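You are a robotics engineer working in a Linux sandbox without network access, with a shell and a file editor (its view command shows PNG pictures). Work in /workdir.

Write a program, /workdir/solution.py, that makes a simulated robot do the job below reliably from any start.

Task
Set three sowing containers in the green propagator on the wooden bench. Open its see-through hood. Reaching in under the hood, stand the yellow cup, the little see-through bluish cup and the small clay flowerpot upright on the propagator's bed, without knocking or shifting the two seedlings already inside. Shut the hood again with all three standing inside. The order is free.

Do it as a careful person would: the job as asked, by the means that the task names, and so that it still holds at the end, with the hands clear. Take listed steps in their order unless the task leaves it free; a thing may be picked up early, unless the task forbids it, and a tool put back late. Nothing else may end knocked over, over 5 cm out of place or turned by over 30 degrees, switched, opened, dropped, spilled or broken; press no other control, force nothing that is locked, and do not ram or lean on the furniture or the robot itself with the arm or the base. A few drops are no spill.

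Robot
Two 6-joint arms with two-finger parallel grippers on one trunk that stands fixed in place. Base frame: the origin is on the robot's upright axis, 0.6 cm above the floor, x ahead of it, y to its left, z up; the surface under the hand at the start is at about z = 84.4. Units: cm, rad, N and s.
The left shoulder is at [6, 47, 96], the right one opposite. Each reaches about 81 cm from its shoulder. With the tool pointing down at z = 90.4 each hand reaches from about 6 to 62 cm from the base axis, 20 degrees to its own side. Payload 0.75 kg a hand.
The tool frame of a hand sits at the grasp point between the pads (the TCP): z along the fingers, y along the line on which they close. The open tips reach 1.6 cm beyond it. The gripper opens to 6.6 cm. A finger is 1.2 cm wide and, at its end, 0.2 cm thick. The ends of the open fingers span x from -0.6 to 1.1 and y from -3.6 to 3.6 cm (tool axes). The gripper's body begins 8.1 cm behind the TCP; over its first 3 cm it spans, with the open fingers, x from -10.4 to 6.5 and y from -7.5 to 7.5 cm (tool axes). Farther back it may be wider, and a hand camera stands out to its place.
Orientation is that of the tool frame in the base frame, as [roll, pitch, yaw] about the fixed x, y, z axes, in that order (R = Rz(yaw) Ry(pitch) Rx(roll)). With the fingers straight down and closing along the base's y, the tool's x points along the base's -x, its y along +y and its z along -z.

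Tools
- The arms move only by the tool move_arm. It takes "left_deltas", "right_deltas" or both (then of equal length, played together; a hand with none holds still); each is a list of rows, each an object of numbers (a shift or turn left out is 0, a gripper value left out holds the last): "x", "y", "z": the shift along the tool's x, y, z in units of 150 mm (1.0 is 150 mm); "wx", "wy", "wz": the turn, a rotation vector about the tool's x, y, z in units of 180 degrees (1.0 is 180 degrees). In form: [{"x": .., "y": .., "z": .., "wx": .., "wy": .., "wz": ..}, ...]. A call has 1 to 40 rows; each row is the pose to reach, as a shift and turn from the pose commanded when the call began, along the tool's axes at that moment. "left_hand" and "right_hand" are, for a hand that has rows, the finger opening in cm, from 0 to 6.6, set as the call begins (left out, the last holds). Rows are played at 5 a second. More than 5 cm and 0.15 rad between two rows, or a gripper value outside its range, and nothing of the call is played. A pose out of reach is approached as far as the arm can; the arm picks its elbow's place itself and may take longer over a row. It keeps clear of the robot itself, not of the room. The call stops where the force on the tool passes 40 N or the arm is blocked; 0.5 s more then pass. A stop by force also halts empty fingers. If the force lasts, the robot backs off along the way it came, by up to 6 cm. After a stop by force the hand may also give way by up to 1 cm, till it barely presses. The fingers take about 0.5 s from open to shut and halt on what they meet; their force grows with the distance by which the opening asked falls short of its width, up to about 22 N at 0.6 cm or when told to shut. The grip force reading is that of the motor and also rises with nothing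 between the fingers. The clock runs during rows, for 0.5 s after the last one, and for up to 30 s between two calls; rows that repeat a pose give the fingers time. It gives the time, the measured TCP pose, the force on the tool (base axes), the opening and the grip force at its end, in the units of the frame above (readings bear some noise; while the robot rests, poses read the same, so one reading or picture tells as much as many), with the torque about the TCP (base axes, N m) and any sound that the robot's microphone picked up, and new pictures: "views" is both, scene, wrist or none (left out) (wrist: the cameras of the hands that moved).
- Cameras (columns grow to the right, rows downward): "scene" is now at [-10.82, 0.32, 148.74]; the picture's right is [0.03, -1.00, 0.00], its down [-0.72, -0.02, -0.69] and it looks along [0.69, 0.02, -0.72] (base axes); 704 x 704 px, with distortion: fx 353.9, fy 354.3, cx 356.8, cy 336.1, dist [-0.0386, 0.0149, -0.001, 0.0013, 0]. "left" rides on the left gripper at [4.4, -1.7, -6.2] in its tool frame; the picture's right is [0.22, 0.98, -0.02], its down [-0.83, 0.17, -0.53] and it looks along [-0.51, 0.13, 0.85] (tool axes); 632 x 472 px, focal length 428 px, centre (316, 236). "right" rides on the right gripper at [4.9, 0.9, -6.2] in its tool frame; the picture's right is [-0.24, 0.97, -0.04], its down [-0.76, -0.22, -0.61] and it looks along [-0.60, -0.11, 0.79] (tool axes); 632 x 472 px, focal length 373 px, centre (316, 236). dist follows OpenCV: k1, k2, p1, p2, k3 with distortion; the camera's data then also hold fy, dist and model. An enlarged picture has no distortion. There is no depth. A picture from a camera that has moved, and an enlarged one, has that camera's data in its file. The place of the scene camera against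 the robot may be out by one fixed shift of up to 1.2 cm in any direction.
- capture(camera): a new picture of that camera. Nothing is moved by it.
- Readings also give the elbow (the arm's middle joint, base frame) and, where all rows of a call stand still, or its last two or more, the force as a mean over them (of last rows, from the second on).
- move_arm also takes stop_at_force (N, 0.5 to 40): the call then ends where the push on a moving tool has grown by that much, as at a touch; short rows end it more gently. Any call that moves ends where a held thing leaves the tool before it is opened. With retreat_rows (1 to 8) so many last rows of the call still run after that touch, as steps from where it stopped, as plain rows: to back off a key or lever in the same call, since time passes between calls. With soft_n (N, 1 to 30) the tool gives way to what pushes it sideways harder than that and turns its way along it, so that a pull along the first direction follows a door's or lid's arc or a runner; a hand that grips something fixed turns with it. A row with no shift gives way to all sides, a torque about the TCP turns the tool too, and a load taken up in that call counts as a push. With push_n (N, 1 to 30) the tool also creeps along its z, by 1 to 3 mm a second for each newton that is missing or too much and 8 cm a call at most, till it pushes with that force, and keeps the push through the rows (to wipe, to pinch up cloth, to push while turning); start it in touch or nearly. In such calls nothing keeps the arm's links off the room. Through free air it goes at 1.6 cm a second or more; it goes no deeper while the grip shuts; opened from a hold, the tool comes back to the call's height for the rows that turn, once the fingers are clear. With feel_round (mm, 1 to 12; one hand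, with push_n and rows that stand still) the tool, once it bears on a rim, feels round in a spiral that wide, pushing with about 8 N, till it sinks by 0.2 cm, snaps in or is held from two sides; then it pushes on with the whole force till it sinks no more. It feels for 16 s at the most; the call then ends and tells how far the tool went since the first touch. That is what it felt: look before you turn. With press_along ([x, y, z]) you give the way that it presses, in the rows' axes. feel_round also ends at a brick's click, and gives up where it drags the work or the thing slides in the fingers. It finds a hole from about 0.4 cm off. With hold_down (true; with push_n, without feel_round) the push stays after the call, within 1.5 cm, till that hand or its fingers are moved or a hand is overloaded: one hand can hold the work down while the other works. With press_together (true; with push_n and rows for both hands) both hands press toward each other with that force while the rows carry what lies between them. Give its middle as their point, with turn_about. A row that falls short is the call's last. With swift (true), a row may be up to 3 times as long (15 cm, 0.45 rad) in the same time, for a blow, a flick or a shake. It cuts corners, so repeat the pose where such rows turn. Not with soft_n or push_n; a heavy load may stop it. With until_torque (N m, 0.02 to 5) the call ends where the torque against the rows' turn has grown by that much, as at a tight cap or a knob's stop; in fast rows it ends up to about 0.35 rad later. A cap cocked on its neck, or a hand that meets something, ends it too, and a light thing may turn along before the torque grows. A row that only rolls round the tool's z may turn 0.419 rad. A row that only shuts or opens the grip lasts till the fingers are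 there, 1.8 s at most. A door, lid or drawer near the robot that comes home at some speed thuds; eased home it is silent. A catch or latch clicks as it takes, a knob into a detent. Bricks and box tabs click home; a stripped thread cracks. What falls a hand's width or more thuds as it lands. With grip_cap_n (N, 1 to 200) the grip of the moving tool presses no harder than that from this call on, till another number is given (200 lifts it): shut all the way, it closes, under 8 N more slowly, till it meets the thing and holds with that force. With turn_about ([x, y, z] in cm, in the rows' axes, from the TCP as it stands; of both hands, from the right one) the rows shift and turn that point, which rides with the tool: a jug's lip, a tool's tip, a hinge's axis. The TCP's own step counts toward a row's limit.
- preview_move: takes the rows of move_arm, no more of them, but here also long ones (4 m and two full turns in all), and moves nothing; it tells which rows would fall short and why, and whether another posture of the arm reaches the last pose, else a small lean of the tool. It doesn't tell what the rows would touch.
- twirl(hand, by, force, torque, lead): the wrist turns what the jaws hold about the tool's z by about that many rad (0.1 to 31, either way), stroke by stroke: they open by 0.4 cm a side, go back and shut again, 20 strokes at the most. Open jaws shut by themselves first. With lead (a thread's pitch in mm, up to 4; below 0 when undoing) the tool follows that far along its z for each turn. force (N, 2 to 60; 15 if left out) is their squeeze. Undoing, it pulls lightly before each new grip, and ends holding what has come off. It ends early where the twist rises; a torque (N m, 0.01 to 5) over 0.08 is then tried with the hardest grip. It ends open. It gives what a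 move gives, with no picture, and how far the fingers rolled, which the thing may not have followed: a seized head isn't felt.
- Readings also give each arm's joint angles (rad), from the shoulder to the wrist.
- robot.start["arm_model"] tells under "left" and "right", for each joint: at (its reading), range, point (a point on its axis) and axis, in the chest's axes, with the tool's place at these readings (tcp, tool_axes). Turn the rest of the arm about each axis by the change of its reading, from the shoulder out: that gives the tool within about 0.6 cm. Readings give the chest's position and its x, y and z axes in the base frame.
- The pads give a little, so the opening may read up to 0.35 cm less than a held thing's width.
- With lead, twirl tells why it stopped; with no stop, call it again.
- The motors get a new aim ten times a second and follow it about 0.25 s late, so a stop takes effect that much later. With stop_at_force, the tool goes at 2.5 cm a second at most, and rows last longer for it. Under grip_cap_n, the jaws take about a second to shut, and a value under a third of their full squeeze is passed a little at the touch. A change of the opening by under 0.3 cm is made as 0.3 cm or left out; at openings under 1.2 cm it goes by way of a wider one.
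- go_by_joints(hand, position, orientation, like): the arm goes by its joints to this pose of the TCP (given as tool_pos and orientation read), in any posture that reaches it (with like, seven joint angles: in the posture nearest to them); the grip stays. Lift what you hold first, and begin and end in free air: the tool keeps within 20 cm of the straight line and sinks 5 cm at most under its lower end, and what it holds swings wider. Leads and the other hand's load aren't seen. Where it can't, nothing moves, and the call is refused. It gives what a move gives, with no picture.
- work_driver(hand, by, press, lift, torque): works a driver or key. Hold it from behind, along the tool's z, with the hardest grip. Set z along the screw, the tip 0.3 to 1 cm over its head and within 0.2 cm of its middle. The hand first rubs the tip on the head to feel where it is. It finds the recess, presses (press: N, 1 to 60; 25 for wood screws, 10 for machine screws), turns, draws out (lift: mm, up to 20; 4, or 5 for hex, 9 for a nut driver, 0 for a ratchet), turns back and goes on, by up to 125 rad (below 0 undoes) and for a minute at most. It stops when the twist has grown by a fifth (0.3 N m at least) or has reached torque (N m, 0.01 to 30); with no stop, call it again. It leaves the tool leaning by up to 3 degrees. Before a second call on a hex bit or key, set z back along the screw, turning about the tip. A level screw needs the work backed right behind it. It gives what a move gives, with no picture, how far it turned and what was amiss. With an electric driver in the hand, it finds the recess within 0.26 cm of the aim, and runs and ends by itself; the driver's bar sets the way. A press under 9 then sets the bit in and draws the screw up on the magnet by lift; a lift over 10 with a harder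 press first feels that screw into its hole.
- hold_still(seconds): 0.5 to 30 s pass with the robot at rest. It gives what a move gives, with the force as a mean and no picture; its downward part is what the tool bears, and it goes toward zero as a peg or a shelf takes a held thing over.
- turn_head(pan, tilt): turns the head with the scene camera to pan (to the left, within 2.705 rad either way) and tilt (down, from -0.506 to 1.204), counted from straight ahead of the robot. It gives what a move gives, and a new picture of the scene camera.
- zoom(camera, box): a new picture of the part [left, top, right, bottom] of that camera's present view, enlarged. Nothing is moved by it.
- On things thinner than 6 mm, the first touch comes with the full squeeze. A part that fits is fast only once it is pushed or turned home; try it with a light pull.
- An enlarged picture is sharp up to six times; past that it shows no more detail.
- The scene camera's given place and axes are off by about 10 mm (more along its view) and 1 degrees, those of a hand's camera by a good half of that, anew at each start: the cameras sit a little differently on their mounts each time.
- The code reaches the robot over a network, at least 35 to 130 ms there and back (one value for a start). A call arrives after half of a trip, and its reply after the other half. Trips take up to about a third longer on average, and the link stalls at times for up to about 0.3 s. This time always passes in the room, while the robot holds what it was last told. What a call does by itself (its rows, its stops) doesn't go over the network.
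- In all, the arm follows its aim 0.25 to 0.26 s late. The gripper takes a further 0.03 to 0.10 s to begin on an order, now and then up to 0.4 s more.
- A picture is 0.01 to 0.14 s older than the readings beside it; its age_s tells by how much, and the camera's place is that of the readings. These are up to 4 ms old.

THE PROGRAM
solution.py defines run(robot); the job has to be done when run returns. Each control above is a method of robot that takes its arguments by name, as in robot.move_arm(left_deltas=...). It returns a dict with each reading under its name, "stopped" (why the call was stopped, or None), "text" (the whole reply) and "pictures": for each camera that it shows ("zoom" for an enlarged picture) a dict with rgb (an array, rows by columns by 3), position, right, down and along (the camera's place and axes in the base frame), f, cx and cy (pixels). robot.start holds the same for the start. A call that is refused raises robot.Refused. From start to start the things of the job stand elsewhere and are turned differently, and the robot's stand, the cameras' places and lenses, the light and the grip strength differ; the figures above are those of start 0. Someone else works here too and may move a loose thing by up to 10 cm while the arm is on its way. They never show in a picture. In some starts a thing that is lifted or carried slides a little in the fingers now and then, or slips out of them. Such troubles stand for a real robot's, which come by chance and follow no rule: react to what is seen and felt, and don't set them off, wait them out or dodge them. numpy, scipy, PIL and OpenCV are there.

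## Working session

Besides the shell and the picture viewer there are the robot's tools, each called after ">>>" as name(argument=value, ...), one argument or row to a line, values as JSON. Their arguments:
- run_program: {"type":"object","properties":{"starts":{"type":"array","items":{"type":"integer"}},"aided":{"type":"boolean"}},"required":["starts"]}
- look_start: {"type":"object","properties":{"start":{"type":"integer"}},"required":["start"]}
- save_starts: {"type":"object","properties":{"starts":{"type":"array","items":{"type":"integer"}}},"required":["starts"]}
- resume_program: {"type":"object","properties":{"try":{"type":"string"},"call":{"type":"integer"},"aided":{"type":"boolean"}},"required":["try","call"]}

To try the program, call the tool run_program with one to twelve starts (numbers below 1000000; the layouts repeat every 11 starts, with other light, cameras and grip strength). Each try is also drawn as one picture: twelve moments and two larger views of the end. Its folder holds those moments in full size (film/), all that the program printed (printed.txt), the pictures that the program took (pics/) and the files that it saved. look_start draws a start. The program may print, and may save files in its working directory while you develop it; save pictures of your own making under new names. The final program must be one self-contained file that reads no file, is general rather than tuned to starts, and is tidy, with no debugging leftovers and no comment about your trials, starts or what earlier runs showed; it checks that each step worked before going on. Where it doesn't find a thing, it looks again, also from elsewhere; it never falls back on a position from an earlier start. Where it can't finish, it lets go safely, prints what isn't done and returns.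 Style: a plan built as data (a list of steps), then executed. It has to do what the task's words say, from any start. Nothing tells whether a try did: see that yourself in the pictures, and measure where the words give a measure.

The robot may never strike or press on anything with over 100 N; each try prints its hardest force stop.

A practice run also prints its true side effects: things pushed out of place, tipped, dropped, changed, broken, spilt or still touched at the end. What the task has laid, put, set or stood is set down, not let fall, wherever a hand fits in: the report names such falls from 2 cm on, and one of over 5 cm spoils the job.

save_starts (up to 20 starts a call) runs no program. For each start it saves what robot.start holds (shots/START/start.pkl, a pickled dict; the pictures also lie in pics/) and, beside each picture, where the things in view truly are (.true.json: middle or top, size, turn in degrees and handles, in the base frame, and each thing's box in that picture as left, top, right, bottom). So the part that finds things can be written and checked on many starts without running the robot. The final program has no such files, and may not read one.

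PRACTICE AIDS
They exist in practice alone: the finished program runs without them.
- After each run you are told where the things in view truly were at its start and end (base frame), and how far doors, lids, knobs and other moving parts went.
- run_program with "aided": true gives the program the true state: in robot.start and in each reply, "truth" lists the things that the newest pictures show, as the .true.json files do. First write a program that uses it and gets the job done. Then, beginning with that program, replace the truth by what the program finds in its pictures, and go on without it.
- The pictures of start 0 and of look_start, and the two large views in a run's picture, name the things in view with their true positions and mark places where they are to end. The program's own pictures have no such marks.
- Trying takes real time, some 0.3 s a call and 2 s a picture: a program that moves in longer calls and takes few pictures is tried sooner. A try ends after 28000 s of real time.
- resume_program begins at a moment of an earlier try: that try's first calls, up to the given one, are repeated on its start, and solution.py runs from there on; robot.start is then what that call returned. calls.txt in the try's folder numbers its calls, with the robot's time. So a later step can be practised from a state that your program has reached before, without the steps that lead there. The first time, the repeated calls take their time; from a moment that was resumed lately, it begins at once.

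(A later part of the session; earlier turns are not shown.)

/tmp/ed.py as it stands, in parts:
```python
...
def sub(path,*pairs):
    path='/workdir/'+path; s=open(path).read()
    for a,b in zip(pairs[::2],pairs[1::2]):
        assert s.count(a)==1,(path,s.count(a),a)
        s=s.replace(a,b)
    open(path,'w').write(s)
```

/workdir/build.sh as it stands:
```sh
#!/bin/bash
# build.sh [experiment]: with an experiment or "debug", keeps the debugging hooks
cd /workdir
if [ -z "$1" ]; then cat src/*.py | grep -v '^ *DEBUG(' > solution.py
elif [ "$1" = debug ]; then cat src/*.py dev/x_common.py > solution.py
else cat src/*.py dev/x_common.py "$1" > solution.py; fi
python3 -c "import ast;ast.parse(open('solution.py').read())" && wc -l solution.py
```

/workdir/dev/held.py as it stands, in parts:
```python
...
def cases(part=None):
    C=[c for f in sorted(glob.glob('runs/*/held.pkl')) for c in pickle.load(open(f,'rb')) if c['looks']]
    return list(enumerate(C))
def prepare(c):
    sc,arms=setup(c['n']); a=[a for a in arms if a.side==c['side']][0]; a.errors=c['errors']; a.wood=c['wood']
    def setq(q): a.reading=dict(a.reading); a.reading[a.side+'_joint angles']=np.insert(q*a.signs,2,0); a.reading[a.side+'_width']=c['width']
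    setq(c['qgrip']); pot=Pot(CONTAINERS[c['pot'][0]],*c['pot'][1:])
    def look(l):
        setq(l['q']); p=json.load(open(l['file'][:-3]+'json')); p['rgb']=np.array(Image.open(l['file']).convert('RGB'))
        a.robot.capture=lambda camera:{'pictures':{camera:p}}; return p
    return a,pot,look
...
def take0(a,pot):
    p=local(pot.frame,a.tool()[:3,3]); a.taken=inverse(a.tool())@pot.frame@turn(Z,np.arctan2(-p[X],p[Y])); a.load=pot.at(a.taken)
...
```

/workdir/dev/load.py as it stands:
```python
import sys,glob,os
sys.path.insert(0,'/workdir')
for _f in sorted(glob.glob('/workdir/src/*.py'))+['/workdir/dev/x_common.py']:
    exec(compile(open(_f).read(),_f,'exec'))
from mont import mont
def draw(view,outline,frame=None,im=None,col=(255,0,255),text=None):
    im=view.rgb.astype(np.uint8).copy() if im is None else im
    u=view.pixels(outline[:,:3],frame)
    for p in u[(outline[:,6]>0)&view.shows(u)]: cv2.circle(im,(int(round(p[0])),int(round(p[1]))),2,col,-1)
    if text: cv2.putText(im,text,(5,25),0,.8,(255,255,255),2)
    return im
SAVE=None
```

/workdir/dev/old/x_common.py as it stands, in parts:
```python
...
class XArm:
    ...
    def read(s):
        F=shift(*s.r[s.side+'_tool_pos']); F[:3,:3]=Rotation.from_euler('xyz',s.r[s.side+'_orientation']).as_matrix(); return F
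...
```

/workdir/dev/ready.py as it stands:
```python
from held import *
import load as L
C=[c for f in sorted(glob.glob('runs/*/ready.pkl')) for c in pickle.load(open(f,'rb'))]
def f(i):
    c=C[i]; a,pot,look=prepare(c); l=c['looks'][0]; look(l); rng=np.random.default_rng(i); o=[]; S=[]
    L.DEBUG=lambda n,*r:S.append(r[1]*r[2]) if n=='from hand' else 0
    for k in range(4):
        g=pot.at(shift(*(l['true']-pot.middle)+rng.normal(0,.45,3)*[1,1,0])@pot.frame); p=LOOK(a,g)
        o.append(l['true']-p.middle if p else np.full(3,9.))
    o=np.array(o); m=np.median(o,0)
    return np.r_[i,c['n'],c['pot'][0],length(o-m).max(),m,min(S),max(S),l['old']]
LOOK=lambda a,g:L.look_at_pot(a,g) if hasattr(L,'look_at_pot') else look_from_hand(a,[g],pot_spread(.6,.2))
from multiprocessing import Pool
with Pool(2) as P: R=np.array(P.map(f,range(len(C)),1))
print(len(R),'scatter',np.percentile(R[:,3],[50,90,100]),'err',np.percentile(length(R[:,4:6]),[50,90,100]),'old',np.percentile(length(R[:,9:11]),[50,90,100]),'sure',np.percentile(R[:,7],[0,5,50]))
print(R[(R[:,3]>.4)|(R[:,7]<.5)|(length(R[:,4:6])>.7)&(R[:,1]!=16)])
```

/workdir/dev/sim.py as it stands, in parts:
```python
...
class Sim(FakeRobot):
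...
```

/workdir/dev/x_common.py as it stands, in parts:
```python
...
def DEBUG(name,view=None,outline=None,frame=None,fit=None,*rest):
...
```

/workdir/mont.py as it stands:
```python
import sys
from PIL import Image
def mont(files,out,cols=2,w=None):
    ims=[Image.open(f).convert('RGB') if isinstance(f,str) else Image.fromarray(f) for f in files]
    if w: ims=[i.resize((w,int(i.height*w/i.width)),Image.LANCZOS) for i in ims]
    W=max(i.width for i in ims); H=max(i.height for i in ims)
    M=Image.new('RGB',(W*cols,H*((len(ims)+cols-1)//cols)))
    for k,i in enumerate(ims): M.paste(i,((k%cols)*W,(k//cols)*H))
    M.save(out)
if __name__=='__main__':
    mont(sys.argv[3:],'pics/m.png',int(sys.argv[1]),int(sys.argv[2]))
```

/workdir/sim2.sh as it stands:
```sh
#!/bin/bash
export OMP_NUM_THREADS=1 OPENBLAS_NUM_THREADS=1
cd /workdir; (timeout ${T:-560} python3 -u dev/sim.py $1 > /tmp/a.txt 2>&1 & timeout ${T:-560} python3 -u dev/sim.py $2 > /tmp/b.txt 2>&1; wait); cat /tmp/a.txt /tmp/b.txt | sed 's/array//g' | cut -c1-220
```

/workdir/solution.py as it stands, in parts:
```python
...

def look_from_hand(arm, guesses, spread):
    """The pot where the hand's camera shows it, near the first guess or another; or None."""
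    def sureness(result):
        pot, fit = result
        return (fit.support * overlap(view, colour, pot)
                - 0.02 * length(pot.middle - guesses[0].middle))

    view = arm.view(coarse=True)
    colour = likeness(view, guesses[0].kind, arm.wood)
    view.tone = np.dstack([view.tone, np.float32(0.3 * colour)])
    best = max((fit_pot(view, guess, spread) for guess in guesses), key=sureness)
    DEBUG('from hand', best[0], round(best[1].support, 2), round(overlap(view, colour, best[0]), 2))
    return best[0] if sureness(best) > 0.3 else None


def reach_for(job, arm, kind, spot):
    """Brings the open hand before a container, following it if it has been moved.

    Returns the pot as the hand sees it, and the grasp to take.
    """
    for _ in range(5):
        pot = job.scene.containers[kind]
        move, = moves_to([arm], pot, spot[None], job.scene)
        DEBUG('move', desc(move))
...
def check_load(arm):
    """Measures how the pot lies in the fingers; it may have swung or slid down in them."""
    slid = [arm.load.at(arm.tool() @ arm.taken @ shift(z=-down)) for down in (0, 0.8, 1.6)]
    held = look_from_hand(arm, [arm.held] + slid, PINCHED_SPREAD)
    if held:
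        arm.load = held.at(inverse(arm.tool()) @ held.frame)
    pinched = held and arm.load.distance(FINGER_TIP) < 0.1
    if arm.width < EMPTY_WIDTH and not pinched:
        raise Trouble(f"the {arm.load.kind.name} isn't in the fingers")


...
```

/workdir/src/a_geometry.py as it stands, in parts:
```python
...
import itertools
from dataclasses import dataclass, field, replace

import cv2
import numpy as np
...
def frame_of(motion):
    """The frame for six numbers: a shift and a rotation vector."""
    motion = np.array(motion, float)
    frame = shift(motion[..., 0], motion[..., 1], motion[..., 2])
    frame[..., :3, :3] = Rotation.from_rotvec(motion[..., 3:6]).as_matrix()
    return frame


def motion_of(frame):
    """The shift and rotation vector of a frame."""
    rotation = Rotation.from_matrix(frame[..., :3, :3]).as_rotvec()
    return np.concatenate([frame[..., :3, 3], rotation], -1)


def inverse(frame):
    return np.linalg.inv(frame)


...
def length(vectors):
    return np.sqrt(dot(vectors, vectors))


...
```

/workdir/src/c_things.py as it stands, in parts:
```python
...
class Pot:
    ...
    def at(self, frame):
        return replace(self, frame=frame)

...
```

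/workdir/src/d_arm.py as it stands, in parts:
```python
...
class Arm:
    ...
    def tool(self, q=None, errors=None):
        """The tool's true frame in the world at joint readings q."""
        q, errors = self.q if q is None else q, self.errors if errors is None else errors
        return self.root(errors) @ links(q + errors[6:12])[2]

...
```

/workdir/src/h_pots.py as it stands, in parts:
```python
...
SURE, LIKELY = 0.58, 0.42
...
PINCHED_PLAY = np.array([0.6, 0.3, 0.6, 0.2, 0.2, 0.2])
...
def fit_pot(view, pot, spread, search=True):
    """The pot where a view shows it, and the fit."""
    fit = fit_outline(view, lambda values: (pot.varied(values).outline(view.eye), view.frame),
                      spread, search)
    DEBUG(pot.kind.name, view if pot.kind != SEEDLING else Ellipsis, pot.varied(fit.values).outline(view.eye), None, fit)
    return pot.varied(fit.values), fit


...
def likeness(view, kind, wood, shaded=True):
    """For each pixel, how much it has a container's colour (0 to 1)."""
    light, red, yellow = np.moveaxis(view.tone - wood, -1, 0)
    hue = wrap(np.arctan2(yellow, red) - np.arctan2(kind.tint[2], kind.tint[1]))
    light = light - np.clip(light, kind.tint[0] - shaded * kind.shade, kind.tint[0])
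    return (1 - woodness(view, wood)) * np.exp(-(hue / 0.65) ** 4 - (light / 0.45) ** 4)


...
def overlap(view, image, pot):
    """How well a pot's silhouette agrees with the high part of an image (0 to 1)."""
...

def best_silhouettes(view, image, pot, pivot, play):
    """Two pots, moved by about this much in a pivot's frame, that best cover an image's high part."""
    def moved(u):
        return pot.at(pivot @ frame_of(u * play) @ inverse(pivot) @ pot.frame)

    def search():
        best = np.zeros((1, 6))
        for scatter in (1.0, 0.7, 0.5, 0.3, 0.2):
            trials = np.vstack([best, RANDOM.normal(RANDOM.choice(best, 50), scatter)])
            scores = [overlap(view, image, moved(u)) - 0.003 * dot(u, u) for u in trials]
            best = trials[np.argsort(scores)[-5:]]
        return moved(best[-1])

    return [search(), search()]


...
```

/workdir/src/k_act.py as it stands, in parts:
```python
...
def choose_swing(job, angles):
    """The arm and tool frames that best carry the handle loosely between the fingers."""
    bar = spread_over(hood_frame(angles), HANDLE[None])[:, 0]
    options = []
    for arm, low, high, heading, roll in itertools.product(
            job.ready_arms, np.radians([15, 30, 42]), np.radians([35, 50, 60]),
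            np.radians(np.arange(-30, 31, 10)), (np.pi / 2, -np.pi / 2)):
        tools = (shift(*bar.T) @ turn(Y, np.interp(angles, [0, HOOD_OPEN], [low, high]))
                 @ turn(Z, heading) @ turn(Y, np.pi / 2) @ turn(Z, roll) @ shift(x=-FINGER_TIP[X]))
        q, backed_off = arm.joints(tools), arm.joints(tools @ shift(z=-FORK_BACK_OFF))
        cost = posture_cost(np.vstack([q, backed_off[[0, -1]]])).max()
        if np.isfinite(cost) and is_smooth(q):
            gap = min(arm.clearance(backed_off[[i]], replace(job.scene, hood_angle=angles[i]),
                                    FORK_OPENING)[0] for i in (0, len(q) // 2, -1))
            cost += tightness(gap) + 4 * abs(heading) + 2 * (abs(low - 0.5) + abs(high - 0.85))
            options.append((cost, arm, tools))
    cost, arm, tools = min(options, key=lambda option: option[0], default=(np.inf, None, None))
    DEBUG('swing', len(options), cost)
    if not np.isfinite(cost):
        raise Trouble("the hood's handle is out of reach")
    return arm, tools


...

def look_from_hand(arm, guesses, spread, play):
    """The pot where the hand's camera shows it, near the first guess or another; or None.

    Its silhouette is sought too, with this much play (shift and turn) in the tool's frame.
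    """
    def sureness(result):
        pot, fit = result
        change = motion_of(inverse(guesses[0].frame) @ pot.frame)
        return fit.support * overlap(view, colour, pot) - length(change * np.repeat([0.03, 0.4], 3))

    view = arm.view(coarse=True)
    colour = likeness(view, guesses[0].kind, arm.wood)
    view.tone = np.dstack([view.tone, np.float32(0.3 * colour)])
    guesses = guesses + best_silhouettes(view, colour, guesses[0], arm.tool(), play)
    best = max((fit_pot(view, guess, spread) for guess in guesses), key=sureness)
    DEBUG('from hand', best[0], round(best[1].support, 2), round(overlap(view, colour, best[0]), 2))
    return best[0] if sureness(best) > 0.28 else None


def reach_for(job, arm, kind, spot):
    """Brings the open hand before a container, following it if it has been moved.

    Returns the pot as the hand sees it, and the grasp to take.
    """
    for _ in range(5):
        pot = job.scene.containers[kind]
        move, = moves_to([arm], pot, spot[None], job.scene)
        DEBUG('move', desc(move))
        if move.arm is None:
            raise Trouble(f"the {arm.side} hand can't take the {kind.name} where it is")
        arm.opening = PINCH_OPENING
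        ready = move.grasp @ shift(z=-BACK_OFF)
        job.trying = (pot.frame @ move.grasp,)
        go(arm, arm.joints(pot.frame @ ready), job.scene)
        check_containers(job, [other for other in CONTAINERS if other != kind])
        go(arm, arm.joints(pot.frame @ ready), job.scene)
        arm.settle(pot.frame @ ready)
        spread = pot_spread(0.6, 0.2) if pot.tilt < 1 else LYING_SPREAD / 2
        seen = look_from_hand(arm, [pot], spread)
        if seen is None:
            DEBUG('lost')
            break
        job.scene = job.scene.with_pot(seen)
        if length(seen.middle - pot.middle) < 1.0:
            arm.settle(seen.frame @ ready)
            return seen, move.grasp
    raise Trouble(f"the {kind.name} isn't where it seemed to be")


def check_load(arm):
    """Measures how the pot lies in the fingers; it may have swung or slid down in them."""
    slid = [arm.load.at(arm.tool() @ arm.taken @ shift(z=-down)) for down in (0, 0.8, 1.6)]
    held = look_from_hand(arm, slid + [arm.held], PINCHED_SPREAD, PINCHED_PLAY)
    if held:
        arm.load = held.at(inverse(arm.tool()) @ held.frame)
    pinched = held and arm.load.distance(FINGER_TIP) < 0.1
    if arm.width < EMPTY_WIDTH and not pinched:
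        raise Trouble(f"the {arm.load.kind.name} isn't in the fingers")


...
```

```bash
cd /workdir && cat dev/ed.py && python3 - <<'E'
import sys; sys.path.insert(0,'dev')
from ed import sub
s=open('src/k_act.py').read()
a=s.index('def look_from_hand'); b=s.index('def reach_for')
s=s[:a]+'''def look_from_hand(arm, guesses, spread):
    """The pot where the hand's camera shows it, near one of the guesses; or None.

    A held pot that fits none of them well is sought by its silhouette, too.
    """
    def judged(guess):
        pot, fit = fit_pot(view, guess, spread)
        change = motion_of(inverse(guesses[0].frame) @ pot.frame) * np.repeat([0.03, 0.5], 3)
        DEBUG('judged', pot, round(fit.support, 2), round(overlap(view, colour, pot), 2), round(length(change), 2))
        return fit.support * overlap(view, colour, pot) - min(length(change), 0.1), pot

    view = arm.view(coarse=True)
    colour = likeness(view, guesses[0].kind, arm.wood)
    view.tone = np.dstack([view.tone, np.float32(0.3 * colour)])
    results = [judged(guess) for guess in guesses]
    if arm.load and max(sureness for sureness, _ in results) < SURE:
        results += map(judged, best_silhouettes(view, colour, guesses[-1], arm.tool(), PINCHED_PLAY))
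    sureness, pot = max(results, key=lambda result: result[0])
    DEBUG('from hand', pot, round(sureness, 2), 1)
    return pot if sureness > 0.25 else None


'''+s[b:]
s=s.replace("PINCHED_SPREAD, PINCHED_PLAY)","PINCHED_SPREAD)")
open('src/k_act.py','w').write(s)
E
export OMP_NUM_THREADS=1; time python3 dev/held.py; time python3 dev/ready.py
```

```text
import sys
def sub(path,*pairs):
    path='/workdir/'+path; s=open(path).read()
    for a,b in zip(pairs[::2],pairs[1::2]):
        assert s.count(a)==1,(path,s.count(a),a)
        s=s.replace(a,b)
    open(path,'w').write(s)
new p50/90/100 xy [0.23 0.59 0.85] z [0.25 0.47 0.78] tilt [ 0.87  3.03 10.55] | old [0.24 0.82 2.98] [0.24 0.61 2.25]
17:[ 0.7 -0.1  0.5]13/2 17:[0.8 0.1 0.2]14/5
93 scatter [0.01 0.02 0.57] err [0.25 0.52 0.89] old [0.22 0.52 0.98] sure [0.49 0.55 0.72]
[[ 0.   12.    1.    0.51 -0.38 -0.2   0.23  0.6   0.66 -0.01  0.11  0.08]
 [21.   20.    1.    0.01  0.09 -0.03 -0.3   0.49  0.5   0.13  0.01 -0.24]
 [28.   21.    1.    0.57 -0.32  0.12 -0.12  0.58  0.61  0.11 -0.15 -0.21]
 [83.   24.    0.    0.19 -0.22 -0.77  0.07  0.68  0.71 -0.11 -0.66  0.15]
 [85.   24.    0.    0.08  0.63 -0.49  0.02  0.68  0.73  0.68 -0.43  0.04]]
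real	0m56.723s
user	1m46.185s
sys	0m0.839s

real	0m46.954s
user	1m30.135s
sys	0m2.040s
```

```bash
cd /workdir && export OMP_NUM_THREADS=1; cat > dev/held4.py <<'E'
from held import *
import load as L
for i in eval(sys.argv[1]):
    c=cases()[i][1]; a,pot,look=prepare(c); take0(a,pot); print(i,c['n'],pot.kind.name)
    def D(n,*r):
        if n=='judged': print('   ',(l['true']-r[0].middle).round(1),round(np.degrees(r[0].tilt)),r[1:],round(r[1]*r[2]-min(r[3],.1),2))
    L.DEBUG=D
    for l in c['looks']:
        look(l); print(' true tilt',l['tilt']); check_load(a)
E
python3 dev/held4.py "[17,44]" | sed 's/np.float[0-9]*//g'; python3 dev/held.py "[17,44,42]"
```

```text
17 11 clay flowerpot
 true tilt 2.0
    [-0.1  0.1  0.4] 2 ((0.56), (0.73), (0.03)) 0.38
    [-0.2 -0.   1.5] 5 ((0.61), (0.6), (0.06)) 0.31
    [-0.2 -0.2  1.8] 5 ((0.73), (0.6), (0.07)) 0.37
    [-0.1  0.1  0.4] 2 ((0.56), (0.73), (0.03)) 0.38
    [ 0.1 -0.   0.8] 3 ((0.6), (0.74), (0.08)) 0.36
    [ 0.6 -0.2  0.6] 12 ((0.85), (0.74), (0.16)) 0.53
 true tilt 5.0
    [ 0.1 -0.1  0.1] 3 ((0.77), (0.73), (0.02)) 0.54
    [0.  0.  1.5] 8 ((0.62), (0.59), (0.08)) 0.29
    [-0.1 -0.2  1.9] 5 ((0.73), (0.59), (0.06)) 0.37
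    [0.7 0.3 0.6] 12 ((0.83), (0.74), (0.16)) 0.51
    [1.  0.1 0.4] 16 ((0.8), (0.74), (0.2)) 0.49
    [0.9 0.  0.6] 14 ((0.82), (0.74), (0.18)) 0.51
 true tilt 7.0
    [0.2 0.1 0.1] 5 ((0.71), (0.75), (0.04)) 0.49
    [-0.4  0.   1.1] 6 ((0.52), (0.64), (0.03)) 0.3
    [-0.1 -0.3  1.8] 5 ((0.72), (0.6), (0.06)) 0.37
    [0.2 0.1 0.1] 5 ((0.72), (0.75), (0.03)) 0.51
    [0.5 0.2 0.1] 7 ((0.72), (0.76), (0.09)) 0.46
    [0.5 0.2 0.1] 6 ((0.7), (0.76), (0.09)) 0.44
44 24 clay flowerpot
 true tilt 28.0
    [ 1.5  0.6 -1.1] 2 ((0.57), (0.61), (0.02)) 0.33
    [0.9 0.2 0. ] 2 ((0.4), (0.77), (0.03)) 0.28
    [0.6 0.5 0.5] 5 ((0.41), (0.78), (0.06)) 0.26
    [ 1.5  0.6 -1.1] 2 ((0.57), (0.61), (0.02)) 0.33
    [-0.3 -0.2 -0.4] 28 ((0.8), (0.88), (0.26)) 0.6
    [-0.4 -0.  -0.2] 27 ((0.74), (0.88), (0.27)) 0.55
 true tilt 27.0
    [ 1.3  0.2 -0.8] 5 ((0.54), (0.66), (0.02)) 0.34
    [1.  0.3 0. ] 3 ((0.48), (0.72), (0.04)) 0.31
    [0.7 0.7 0.6] 3 ((0.46), (0.73), (0.07)) 0.27
    [-0.2 -0.  -0.3] 27 ((0.81), (0.8), (0.26)) 0.55
    [-0.2 -0.  -0.3] 27 ((0.81), (0.8), (0.26)) 0.55
    [-0.2 -0.  -0.3] 27 ((0.81), (0.8), (0.26)) 0.55
 true tilt 27.0
    [ 1.1  1.  -0.8] 4 ((0.47), (0.66), (0.01)) 0.3
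    [ 0.8  1.  -0.2] 1 ((0.43), (0.71), (0.03)) 0.28
    [0.4 1.1 0.6] 2 ((0.39), (0.73), (0.07)) 0.21
    [-0.   0.  -0.3] 27 ((0.75), (0.79), (0.26)) 0.49
    [-0.   0.  -0.3] 27 ((0.75), (0.79), (0.26)) 0.49
    [-0.   0.  -0.3] 27 ((0.75), (0.79), (0.26)) 0.49
 true tilt 31.0
    [ 1.1  2.2 -1. ] 4 ((0.53), (0.63), (0.03)) 0.3
    [0.8 1.2 0.1] 2 ((0.36), (0.66), (0.03)) 0.21
    [0.2 1.  0.7] 8 ((0.38), (0.67), (0.08)) 0.17
    [ 0.1  0.  -0.3] 30 ((0.7), (0.68), (0.26)) 0.38
    [ 0.3 -0.1 -0.6] 30 ((0.59), (0.68), (0.27)) 0.3
    [ 0.1  0.  -0.3] 30 ((0.7), (0.69), (0.26)) 0.38
 true tilt 32.0
    [ 0.1  1.8 -0.8] 9 ((0.47), (0.63), (0.05)) 0.25
    [0.2 0.8 0.4] 5 ((0.37), (0.72), (0.04)) 0.23
    [-0.3  0.6  1. ] 10 ((0.36), (0.73), (0.08)) 0.18
    [-0.  -0.4 -0. ] 31 ((0.71), (0.78), (0.26)) 0.45
    [-0.  -0.4 -0. ] 31 ((0.72), (0.78), (0.3)) 0.46
    [-0.1 -0.4  0. ] 31 ((0.71), (0.78), (0.27)) 0.45
new p50/90/100 xy [0.28 0.63 0.66] z [0.32 0.58 0.63] tilt [1.69 4.15 9.95] | old [0.67 2.69 2.98] [1.07 1.28 2.25]
17:[ 0.6 -0.2  0.6]12/2
```

View /workdir/pics/m.png

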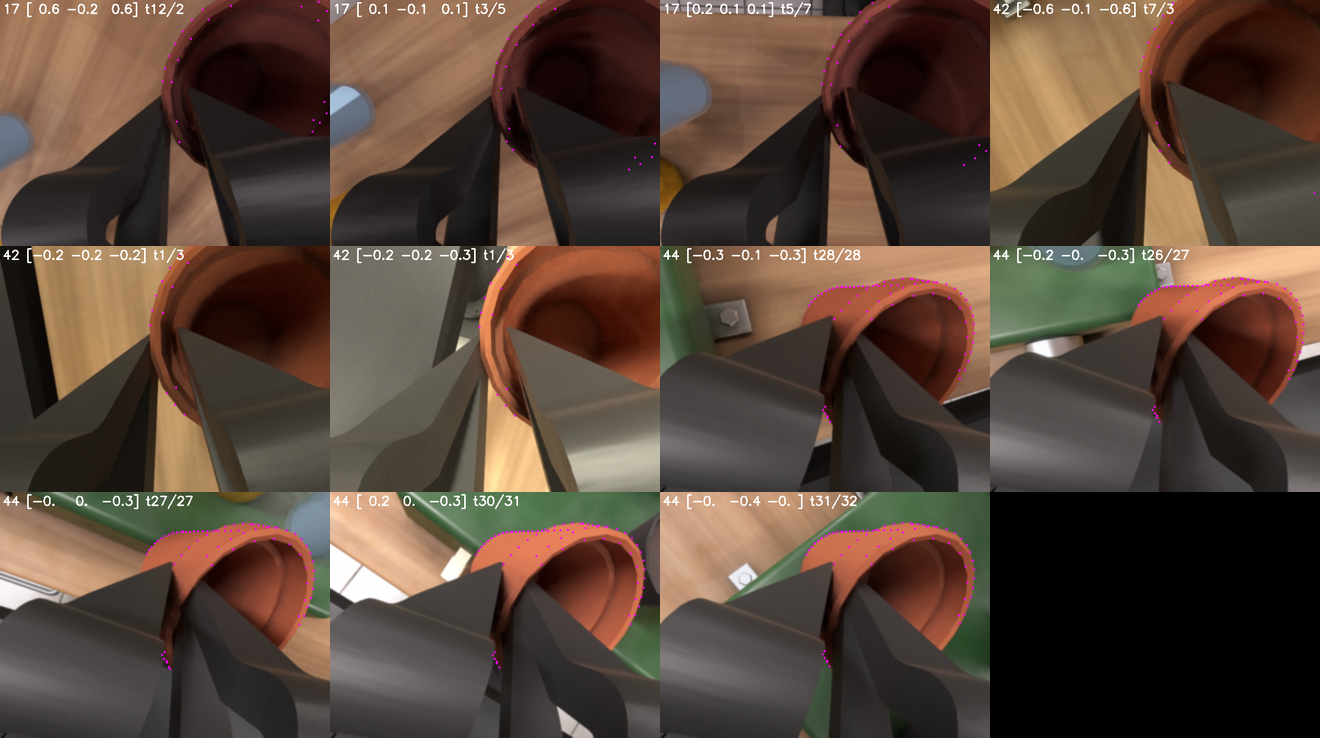

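```bash
cd /workdir && python3 - <<'E'
s=open('src/k_act.py').read()
a=s.index('def look_from_hand'); b=s.index('def reach_for')
s=s[:a]+'''def look_from_hand(arm, guesses, spread):
    """The pot where the hand's camera shows it, near one of the guesses; or None.

    A held pot that fits none of them well is sought by its silhouette, too.
    """
    def judged(guess):
        pot, fit = fit_pot(view, guess, spread)
        change = motion_of(inverse(guesses[0].frame) @ pot.frame) * np.repeat([0.03, 0.5], 3)
        return fit.support * overlap(view, colour, pot) - min(length(change), 0.1), pot

    view = arm.view(coarse=True)
    colour = likeness(view, guesses[0].kind, arm.wood)
    view.tone = np.dstack([view.tone, np.float32(0.3 * colour)])
    sureness, pot = best = max(map(judged, guesses), key=itemgetter(0))
    if arm.load and sureness < SURE:
        others = [judged(guess) for guess in best_silhouettes(view, colour, pot, arm.tool())
                  if overlap(view, colour, guess) > overlap(view, colour, pot) + 0.08]
        sureness, pot = max([best, *others], key=itemgetter(0))
    DEBUG('from hand', pot, round(sureness, 2), 1)
    return pot if sureness > 0.25 else None


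'''+s[b:]
s=s.replace("min(options, key=lambda option: option[0], default","min(options, key=itemgetter(0), default")
open('src/k_act.py','w').write(s)
import sys; sys.path.insert(0,'dev')
from ed import sub
sub('src/a_geometry.py',"from dataclasses import dataclass, field, replace\n","from dataclasses import dataclass, field, replace\nfrom operator import itemgetter\n")
sub('src/h_pots.py','''def best_silhouettes(view, image, pot, pivot, play):
    """Two pots, moved by about this much in a pivot's frame, that best cover an image's high part."""
    def moved(u):
        return pot.at(pivot @ frame_of(u * play) @ inverse(pivot) @ pot.frame)
''','''def best_silhouettes(view, image, pot, tool):
    """Two pots, moved a little in a tool's pinch, that best cover an image's high part."""
    def moved(u):
        return pot.at(tool @ frame_of(u * PINCHED_PLAY) @ inverse(tool) @ pot.frame)
''')
E
export OMP_NUM_THREADS=1; time python3 dev/held.py; cat dev/sim.py
```

```text
new p50/90/100 xy [0.21 0.55 0.85] z [0.25 0.47 0.78] tilt [0.8  2.83 4.75] | old [0.24 0.82 2.98] [0.24 0.61 2.25]

import load as L
from g1 import *
L.SAG=L.SAG*0; L.FRICTION=L.FRICTION*0
class Sim(FakeRobot):
    class Refused(Exception): pass
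    def __init__(s,i):
        super().__init__(i); s.r=dict(s.start); s.arms={d:Arm(s,d) for d in SIDES}; s.q={d:a.q for d,a in s.arms.items()}; s.t=0; s.low=[]
    def reply(s):
        for d,a in s.arms.items(): s.r[d+'_joint angles']=np.insert(s.q[d]*a.signs,2,0)
        s.r['stopped']=None; s.r['text']=''; return dict(s.r)
    def move_arm(s,**kw):
        for d,a in s.arms.items():
            if d+'_deltas' in kw:
                rows=kw[d+'_deltas']; s.t+=len(rows)*.2+.6; M=np.array([[r[k] for k in ROW_KEYS] for r in rows])*ROW_UNITS
                q=joints_for(links(s.q[d])[2]@frame_of(M)); assert in_range(q,-.06).all(),q; s.q[d]=q[-1]; s.low.append(round(float(q[:,2].min()),2)) if len(rows)<8 and abs(M).max()<1e-6 else 0; s.r[d+'_width']=max(.5,kw[d+'_hand'])
        return s.reply()
    def go_by_joints(s,hand,like,**kw): s.q[hand]=np.delete(like,2)*s.arms[hand].signs; s.jumps+=1; return s.reply()
def simulate(i,seed=None):
    r=Sim(i); sc,stand=truth_scene(truth(i)); rng=np.random.default_rng(seed); log=[]
    f=sc.clutter.filled.any(2); g=Clutter.centres()[:,:,0]; f=f|(ndimage.binary_dilation(f,iterations=3)&(g[...,1]<-60))|((g[...,0]>15)&(g[...,1]>-12))|((g[...,0]>-8)&(g[...,1]>28))
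    sc=replace(sc,clutter=Clutter(np.repeat(f[...,None],32,2),sc.clutter.bare))
    if seed is not None:
        k=CONTAINERS[rng.integers(3)]; p=sc.containers[k]
        for _ in range(100):
            a=rng.uniform(0,7); s=(p.foot+rng.uniform(4,10)*np.array([np.cos(a),np.sin(a),0]))[None]
            if sc.clutter.room(s)[0]>5 and base_distance(s)[0]>4 and gap_to_pots(p,s,sc)[0]>1: sc=sc.with_pot(p.at(shift(*s[0]))); log.append('moved %s %s'%(k.name[:4],s[0,:2])); break
    if seed is not None and seed>=100:
        sc,stand=truth_scene(truth(i)); log=[]; from h4 import parked; arms=parked(i)[1]
        f='/tmp/plan%d.pkl'%i
        if not os.path.exists(f): pickle.dump([(CONTAINERS.index(p.kind),m.spot) for p,m in choose_moves(arms,list(sc.containers.values()),replace(sc,hood_angle=HOOD_OPEN))],open(f,'wb'))
        M=pickle.load(open(f,'rb')); n=rng.integers(3); sc=replace(sc,hood_angle=HOOD_OPEN)
        for k,s in M[:n]: sc=sc.with_pot(sc.containers[CONTAINERS[k]].at(shift(*s)))
        k=CONTAINERS[M[n][0]]; p=sc.containers[k]
        while 1:
            g=ground_under(np.array([rng.uniform(-14,12),rng.uniform(-42,-5),0])); l=p.lying(g,rng.uniform(0,6.28)); w=place(l.frame,l.rings())
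            if sc.without(k).thing_distance(w).min()>.3 and sc.support_distance(w).min()>-.3 and (g[2]==0 or (abs(g[:2])<[10,18]).all()): break
        sc=sc.with_pot(l); log.append('TROUBLE lying %s #%d %s mouth %.0f'%(k.name[:4],n,g,np.degrees(np.arctan2(l.frame[1,2],l.frame[0,2]))))
    def locate(job):
        job.scene=sc
        for a in job.arms: a.stand=stand
    def fit_looks(arm,looks,h): arm.sightings=looks
    L.ATTEMPTS=3
    def look(arm,pot,spread): return pot[0].varied(rng.normal(size=7)*spread*(.4 if arm.load else .4)*[1,1,bool(arm.load),1,1,1,1])
    def dbg(name,*a):
        if name in('planned','TROUBLE','narrow route','arrangement') or name=='swing' and a[1]>3 or name=='carry route' and not a[1]: log.append(' '.join(map(str,(name,)+a)))
    L.locate_propagator=locate; L.fit_looks=fit_looks; L.wood_tone=lambda *a:np.zeros(3); L.seedlings_in=lambda v:sc.seedlings; L.look_at_hood=lambda j:0
    L.find_container=lambda j,k:0; L.check_containers=L.seems_gone=lambda *a:0; L.map_clutter=lambda v,s:sc.clutter; L.look_from_hand=look; L.DEBUG=dbg; L.print=lambda *a:log.append(str(a[0])) if not isinstance(a[0],Exception) else 0
    class V: eye=np.zeros(3)
    Arm.view=lambda s:V(); Head.close_view=lambda *a:V()
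    t0=time.time(); L._run(r); print('==',i,seed,'robot %.0f cpu %.0f elbow %s'%(r.t,time.time()-t0,sorted(set(r.low))[:4]),log[-1])
    if VERBOSE or any('TROUBLE' in l for l in log): print('\n'.join('     '+l for l in log[:-1] if VERBOSE or 'planned' not in l))
VERBOSE='-v' in sys.argv
if __name__=='__main__':
    for a in sys.argv[1:]:
        if a!='-v': simulate(*map(int,a.split(':')))
real	0m40.918s
user	1m17.651s
sys	0m0.599s
```

```bash
cd /workdir && ./sim2.sh "0 3" "5 6" && ./build.sh && grep -c DEBUG solution.py
```

```text
== 0 None robot 434 cpu 109 elbow [1.02, 1.08, 1.12, 1.13] All three stand under the shut hood.
== 3 None robot 335 cpu 73 elbow [0.77, 0.88, 1.02, 1.08] All three stand under the shut hood.
== 5 None robot 391 cpu 131 elbow [0.9, 0.93, 1.0, 1.18] All three stand under the shut hood.
== 6 None robot 378 cpu 57 elbow [0.67, 0.93, 0.99, 1.12] All three stand under the shut hood.
2290 solution.py
0
```

>>> run_program(
  starts=[101,102,103,104],
)

```text
start 101: the program ran to its end; ended at 713 s after 287 calls; force stops 0; side effects: none; picture: runs/022_start101/film.png
truly, at the start (base frame, cm): propagator hood middle [40.8, 11.2, 100.2], turned to -0.0 degrees (shut 0.0, open 48.0); dosing cup middle [27.2, -13.6, 88.3], turned 140.0 degrees; yellow drinking cup middle [41.7, -37.4, 90.4], turned -98.0 degrees; small clay flowerpot middle [41.2, -24.0, 88.6], turned -26.0 degrees; basil seedling middle [46.6, 13.3, 93.4], turned -19.0 degrees; mint seedling middle [33.9, 13.7, 93.4], turned -106.0 degrees; pressure sprayer middle [39.6, -74.2, 96.9], turned -91.0 degrees; propagator switch middle [26.4, 25.5, 87.5], turned to -0.0 degrees (shut 0.0, open 40.0)
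truly, at the end (base frame, cm): propagator hood middle [40.8, 11.2, 100.2], turned to -0.0 degrees (shut 0.0, open 48.0); dosing cup middle [35.1, -2.9, 93.3], turned 124.0 degrees; propagator bed top [40.9, 11.2, 90.2], turned -91.0 degrees; yellow drinking cup middle [38.0, 4.9, 95.4], turned -53.0 degrees; small clay flowerpot middle [35.4, 25.7, 93.6], turned 118.0 degrees; basil seedling middle [46.6, 13.3, 93.4], turned -19.0 degrees; mint seedling middle [33.9, 13.7, 93.4], turned -106.0 degrees
truly, parts that move: propagator hood turns from 0 (shut) to 48 (open) degrees: -0 at the start, -0 to 46.3 on the way, -0 at the end; propagator switch turns from 0 (shut) to 40 (open) degrees: -0 at the start, -0 to -0 on the way, -0 at the end; sprayer vent button slides from 0 (shut) to 5 (open) mm: -0 at the start, -0 to -0 on the way, -0 at the end; sprayer plunger slides from 0 (shut) to 100 (open) mm: -0 at the start, -0 to -0 on the way, -0 at the end; sprayer thumb button slides from 0 (shut) to 5 (open) mm: -0 at the start, -0 to -0 on the way, -0 at the end; seed drawer slides from 0 (shut) to 288 (open) mm: 0 at the start, 0 to 0 on the way, 0 at the end; label drawer slides from 0 (shut) to 288 (open) mm: 0 at the start, 0 to 0 on the way, 0 at the end; polisher brush wheel turns from 0 (shut) to 360 (open) degrees: 0 at the start, 0 to 0 on the way, 0 at the end
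Couldn't carry it to a handier place on the bench: the clay flowerpot has slid to the fingertips.
Couldn't pick up the clay flowerpot: the clay flowerpot isn't where it seemed to be.
All three stand under the shut hood.

start 102: the program ran to its end; ended at 498 s after 204 calls; force stops 0; side effects: none; picture: runs/022_start102/film.png
truly, at the start (base frame, cm): propagator hood middle [53.7, 53.4, 101.4], turned to 9.4 degrees (shut 0.0, open 48.0); dosing cup middle [48.7, 29.8, 87.3], turned 108.0 degrees; propagator bed top [52.2, 53.6, 89.4], turned -96.0 degrees; yellow drinking cup middle [64.5, 17.4, 89.3], turned -166.0 degrees; small clay flowerpot middle [71.0, 28.8, 87.6], turned 165.0 degrees; basil seedling middle [52.0, 64.5, 92.5], turned 71.0 degrees; mint seedling middle [53.7, 53.2, 92.5], turned -11.0 degrees; bean seed tub middle [36.2, -57.4, 89.4], turned -96.0 degrees; sprayer thumb button middle [60.3, -36.8, 108.1], slid to -0.0 (shut 0.0, open 0.5); sprayer vent button middle [56.3, -27.4, 106.1], slid to -0.0 (shut 0.0, open 0.5); sprayer plunger middle [61.3, -27.9, 111.5], slid to -0.0 (shut 0.0, open 10.0); propagator switch middle [39.0, 69.1, 86.7], turned to -0.0 degrees (shut 0.0, open 40.0); limewash pot middle [28.2, -75.6, 87.4], turned -96.0 degrees; pressure sprayer middle [60.5, -28.8, 96.1], turned -96.0 degrees; flour scoop middle [55.7, -63.5, 86.4], turned -96.0 degrees
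truly, at the end (base frame, cm): propagator hood middle [52.0, 53.6, 99.4], turned to -0.0 degrees (shut 0.0, open 48.0); dosing cup middle [46.7, 58.9, 92.3], turned 52.0 degrees; propagator bed top [52.2, 53.6, 89.4], turned -96.0 degrees; yellow drinking cup middle [45.9, 39.7, 94.3], turned -170.0 degrees; small clay flowerpot middle [46.2, 49.2, 92.6], turned -154.0 degrees; basil seedling middle [52.0, 64.5, 92.5], turned 71.0 degrees; mint seedling middle [53.7, 53.2, 92.5], turned -11.0 degrees
truly, parts that move: propagator hood turns from 0 (shut) to 48 (open) degrees: 9.4 at the start, 0 to 47.5 on the way, -0 at the end; sprayer thumb button slides from 0 (shut) to 5 (open) mm: -0 at the start, -0 to -0 on the way, -0 at the end; sprayer vent button slides from 0 (shut) to 5 (open) mm: -0 at the start, -0 to -0 on the way, -0 at the end; sprayer plunger slides from 0 (shut) to 100 (open) mm: -0 at the start, -0 to -0 on the way, -0 at the end; propagator switch turns from 0 (shut) to 40 (open) degrees: -0 at the start, -0 to -0 on the way, -0 at the end; label drawer slides from 0 (shut) to 288 (open) mm: 0 at the start, 0 to 0 on the way, 0 at the end; seed drawer slides from 0 (shut) to 288 (open) mm: 0 at the start, 0 to 0 on the way, 0 at the end; pot drawer slides from 0 (shut) to 288 (open) mm: 0 at the start, 0 to 0 on the way, 0 at the end
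All three stand under the shut hood.

start 103: the program ran to its end; ended at 449 s after 173 calls; force stops 0; side effects: none; picture: runs/022_start103/film.png
truly, at the start (base frame, cm): propagator hood middle [46.0, 68.8, 102.1], turned to 6.2 degrees (shut 0.0, open 48.0); dosing cup middle [44.9, 43.5, 88.8], turned 147.0 degrees; propagator bed top [45.1, 68.8, 90.7], turned -92.0 degrees; yellow drinking cup middle [52.3, 28.9, 90.9], turned -36.0 degrees; small clay flowerpot middle [74.3, 41.1, 89.1], turned 2.0 degrees; basil seedling middle [50.4, 79.0, 93.8], turned 12.0 degrees; mint seedling middle [38.1, 70.6, 93.8], turned -41.0 degrees; bean seed tub middle [36.9, -43.0, 90.7], turned -92.0 degrees; limewash pot middle [30.2, -61.7, 88.7], turned -92.0 degrees; flour scoop middle [56.7, -47.7, 87.8], turned -92.0 degrees; limewash brush middle [51.6, -64.5, 86.4], turned -2.0 degrees; sprayer vent button middle [54.2, -11.6, 107.4], slid to -0.0 (shut 0.0, open 0.5)
truly, at the end (base frame, cm): propagator hood middle [45.0, 68.8, 100.7], turned to 0.2 degrees (shut 0.0, open 48.0); dosing cup middle [38.6, 54.6, 93.8], turned 93.0 degrees; propagator bed top [45.1, 68.8, 90.7], turned -92.0 degrees; yellow drinking cup middle [41.7, 82.5, 95.9], turned -98.0 degrees; small clay flowerpot middle [43.9, 61.6, 94.1], turned 17.0 degrees; basil seedling middle [50.4, 79.0, 93.8], turned 12.0 degrees; mint seedling middle [38.1, 70.6, 93.8], turned -41.0 degrees; propagator switch middle [30.9, 83.4, 88.0], turned to -0.0 degrees (shut 0.0, open 40.0)
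truly, parts that move: propagator hood turns from 0 (shut) to 48 (open) degrees: 6.2 at the start, 0.2 to 46.8 on the way, 0.2 at the end; sprayer vent button slides from 0 (shut) to 5 (open) mm: -0 at the start, -0 to -0 on the way, -0 at the end; propagator switch turns from 0 (shut) to 40 (open) degrees: -0 at the start, -0 to -0 on the way, -0 at the end; label drawer slides from 0 (shut) to 288 (open) mm: 0 at the start, 0 to 0 on the way, 0 at the end; pot drawer slides from 0 (shut) to 288 (open) mm: 0 at the start, 0 to 0 on the way, 0 at the end; sprayer plunger slides from 0 (shut) to 100 (open) mm: -0 at the start, -0 to -0 on the way, -0 at the end; seed drawer slides from 0 (shut) to 288 (open) mm: 0 at the start, 0 to 0 on the way, 0 at the end; polisher brush wheel turns from 0 (shut) to 360 (open) degrees: 0 at the start, 0 to 0 on the way, 0 at the end
All three stand under the shut hood.

start 104: the program ran to its end; ended at 591 s after 226 calls; force stops 0; side effects: none; picture: runs/022_start104/film.png
truly, at the start (base frame, cm): propagator hood middle [41.3, 15.7, 102.1], turned to 9.3 degrees (shut 0.0, open 48.0); dosing cup middle [30.1, -29.9, 88.3], turned -79.0 degrees; propagator bed top [39.8, 15.7, 90.1], turned -90.0 degrees; yellow drinking cup middle [45.4, -38.8, 90.4], turned -115.0 degrees; small clay flowerpot middle [39.9, -26.1, 88.5], turned -89.0 degrees; basil seedling middle [47.6, 31.8, 93.0], turned -45.0 degrees; mint seedling middle [46.0, 21.5, 93.0], turned -10.0 degrees; sprayer vent button middle [43.1, -64.3, 106.8], slid to -0.0 (shut 0.0, open 0.5); sprayer plunger middle [48.2, -64.3, 112.2], slid to -0.0 (shut 0.0, open 10.0); pressure sprayer middle [47.4, -65.3, 96.8], turned -90.0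 degrees; sprayer thumb button middle [48.2, -73.3, 108.8], slid to -0.0 (shut 0.0, open 0.5); propagator switch middle [25.0, 29.7, 87.4], turned to -0.0 degrees (shut 0.0, open 40.0)
truly, at the end (base frame, cm): propagator hood middle [39.6, 15.7, 100.1], turned to -0.0 degrees (shut 0.0, open 48.0); dosing cup middle [34.1, 12.3, 93.3], turned 3.0 degrees; propagator bed top [39.8, 15.7, 90.1], turned -90.0 degrees; yellow drinking cup middle [35.6, 1.2, 95.4], turned -40.0 degrees; small clay flowerpot middle [34.7, 28.9, 93.5], turned 19.0 degrees; basil seedling middle [47.6, 31.8, 93.0], turned -45.0 degrees; mint seedling middle [46.0, 21.5, 93.0], turned -10.0 degrees
truly, parts that move: propagator hood turns from 0 (shut) to 48 (open) degrees: 9.3 at the start, -0 to 46.6 on the way, -0 at the end; sprayer vent button slides from 0 (shut) to 5 (open) mm: -0 at the start, -0 to -0 on the way, -0 at the end; sprayer plunger slides from 0 (shut) to 100 (open) mm: -0 at the start, -0 to -0 on the way, -0 at the end; sprayer thumb button slides from 0 (shut) to 5 (open) mm: -0 at the start, -0 to -0 on the way, -0 at the end; propagator switch turns from 0 (shut) to 40 (open) degrees: -0 at the start, -0 to -0 on the way, -0 at the end; seed drawer slides from 0 (shut) to 288 (open) mm: 0 at the start, 0 to 0 on the way, 0 at the end; label drawer slides from 0 (shut) to 288 (open) mm: 0 at the start, 0 to 0 on the way, 0 at the end; polisher brush wheel turns from 0 (shut) to 360 (open) degrees: 0 at the start, 0 to 0 on the way, 0 at the end
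Couldn't pick up the yellow cup: the yellow cup isn't where it seemed to be.
All three stand under the shut hood.
```

```bash
cd /workdir && cp solution.py dev/old/solution_022.py && ls runs | tail -5 && ls runs/022_start101
```

```text
021_start30
022_start101
022_start102
022_start103
022_start104
calls.txt
film
film.png
pics
printed.txt
solution.py
```

View /workdir/runs/022_start101/film.png

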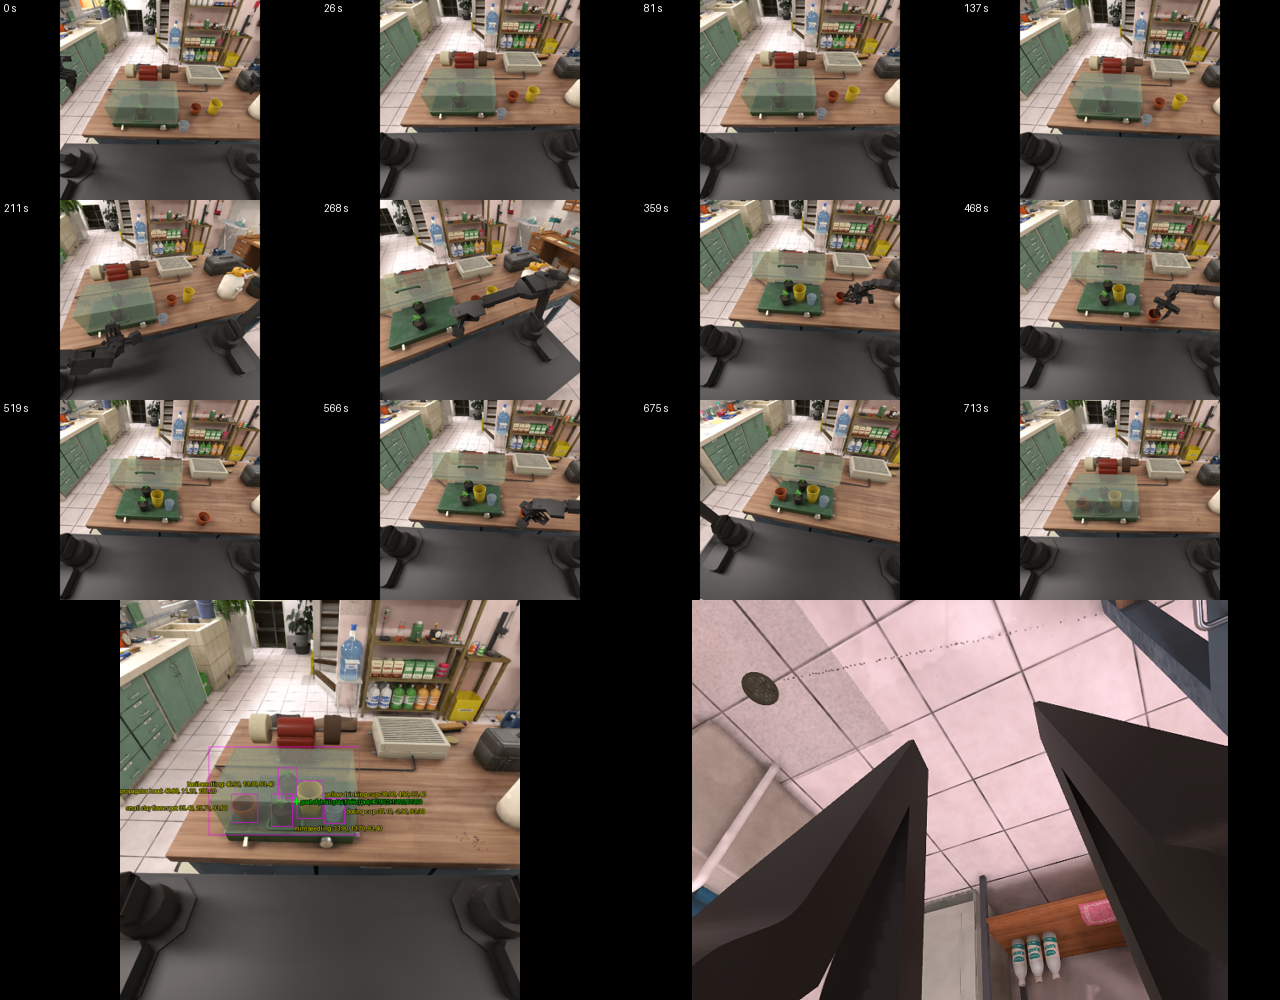

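```bash
cd /workdir && cat >> dev/sim.py <<'E'
E
python3 - <<'E'
import sys; sys.path.insert(0,'dev')
from ed import sub
sub('dev/sim.py',"    def dbg(name,*a):\n","""    risk=[]
    def travel2(arm,route,scene,speed):
        if arm.load:
            f=(arm.tool(route)@arm.load.frame)[:,:3,3]; d=length(np.diff(f,axis=0)); f=f[1:]
            risk.append([d.sum(),d[(f[:,0]<-11)&(f[:,2]>4)].sum(),d[(f[:,0]<-18)].sum(),f[:,2].max(initial=0)])
        TRAVEL(arm,route,scene,speed)
    L.travel=travel2
    def dbg(name,*a):
""","class Sim(FakeRobot):","TRAVEL=L.travel\nclass Sim(FakeRobot):",
"sorted(set(r.low))[:4]),log[-1])","sorted(set(r.low))[:2]),'carried/front/brink',np.sum(risk,0)[:3].round() if risk else 0,'top',np.max(risk,0)[3].round() if risk else 0,log[-1][:60])")
E
./sim2.sh "0 1 2 3 4" "5 6 7 8 9 10"
```

```text
== 0 None robot 431 cpu 107 elbow [0.99, 1.01] carried/front/brink [173.  77.   0.] top 8.0 All three stand under the shut hood.
== 1 None robot 296 cpu 140 elbow [1.03, 1.07] carried/front/brink [152.   2.   0.] top 8.0 All three stand under the shut hood.
== 2 None robot 360 cpu 115 elbow [0.99, 1.1] carried/front/brink [143.  74.   0.] top 8.0 All three stand under the shut hood.
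== 3 None robot 344 cpu 82 elbow [0.79, 0.95] carried/front/brink [165.  55.   0.] top 9.0 All three stand under the shut hood.
== 5 None robot 389 cpu 124 elbow [1.0, 1.01] carried/front/brink [152.  41.   0.] top 8.0 All three stand under the shut hood.
== 6 None robot 371 cpu 68 elbow [0.7, 0.9] carried/front/brink [150.  54.   0.] top 8.0 All three stand under the shut hood.
== 7 None robot 372 cpu 94 elbow [1.01, 1.03] carried/front/brink [139.  37.   0.] top 8.0 All three stand under the shut hood.
== 8 None robot 324 cpu 79 elbow [0.85, 0.91] carried/front/brink [134.  67.   0.] top 8.0 All three stand under the shut hood.
== 9 None robot 357 cpu 80 elbow [0.85, 0.89] carried/front/brink [146.  24.   0.] top 8.0 All three stand under the shut hood.
== 10 None robot 282 cpu 87 elbow [0.91, 0.98] carried/front/brink [145.  28.   0.] top 9.0 All three stand under the shut hood.
```

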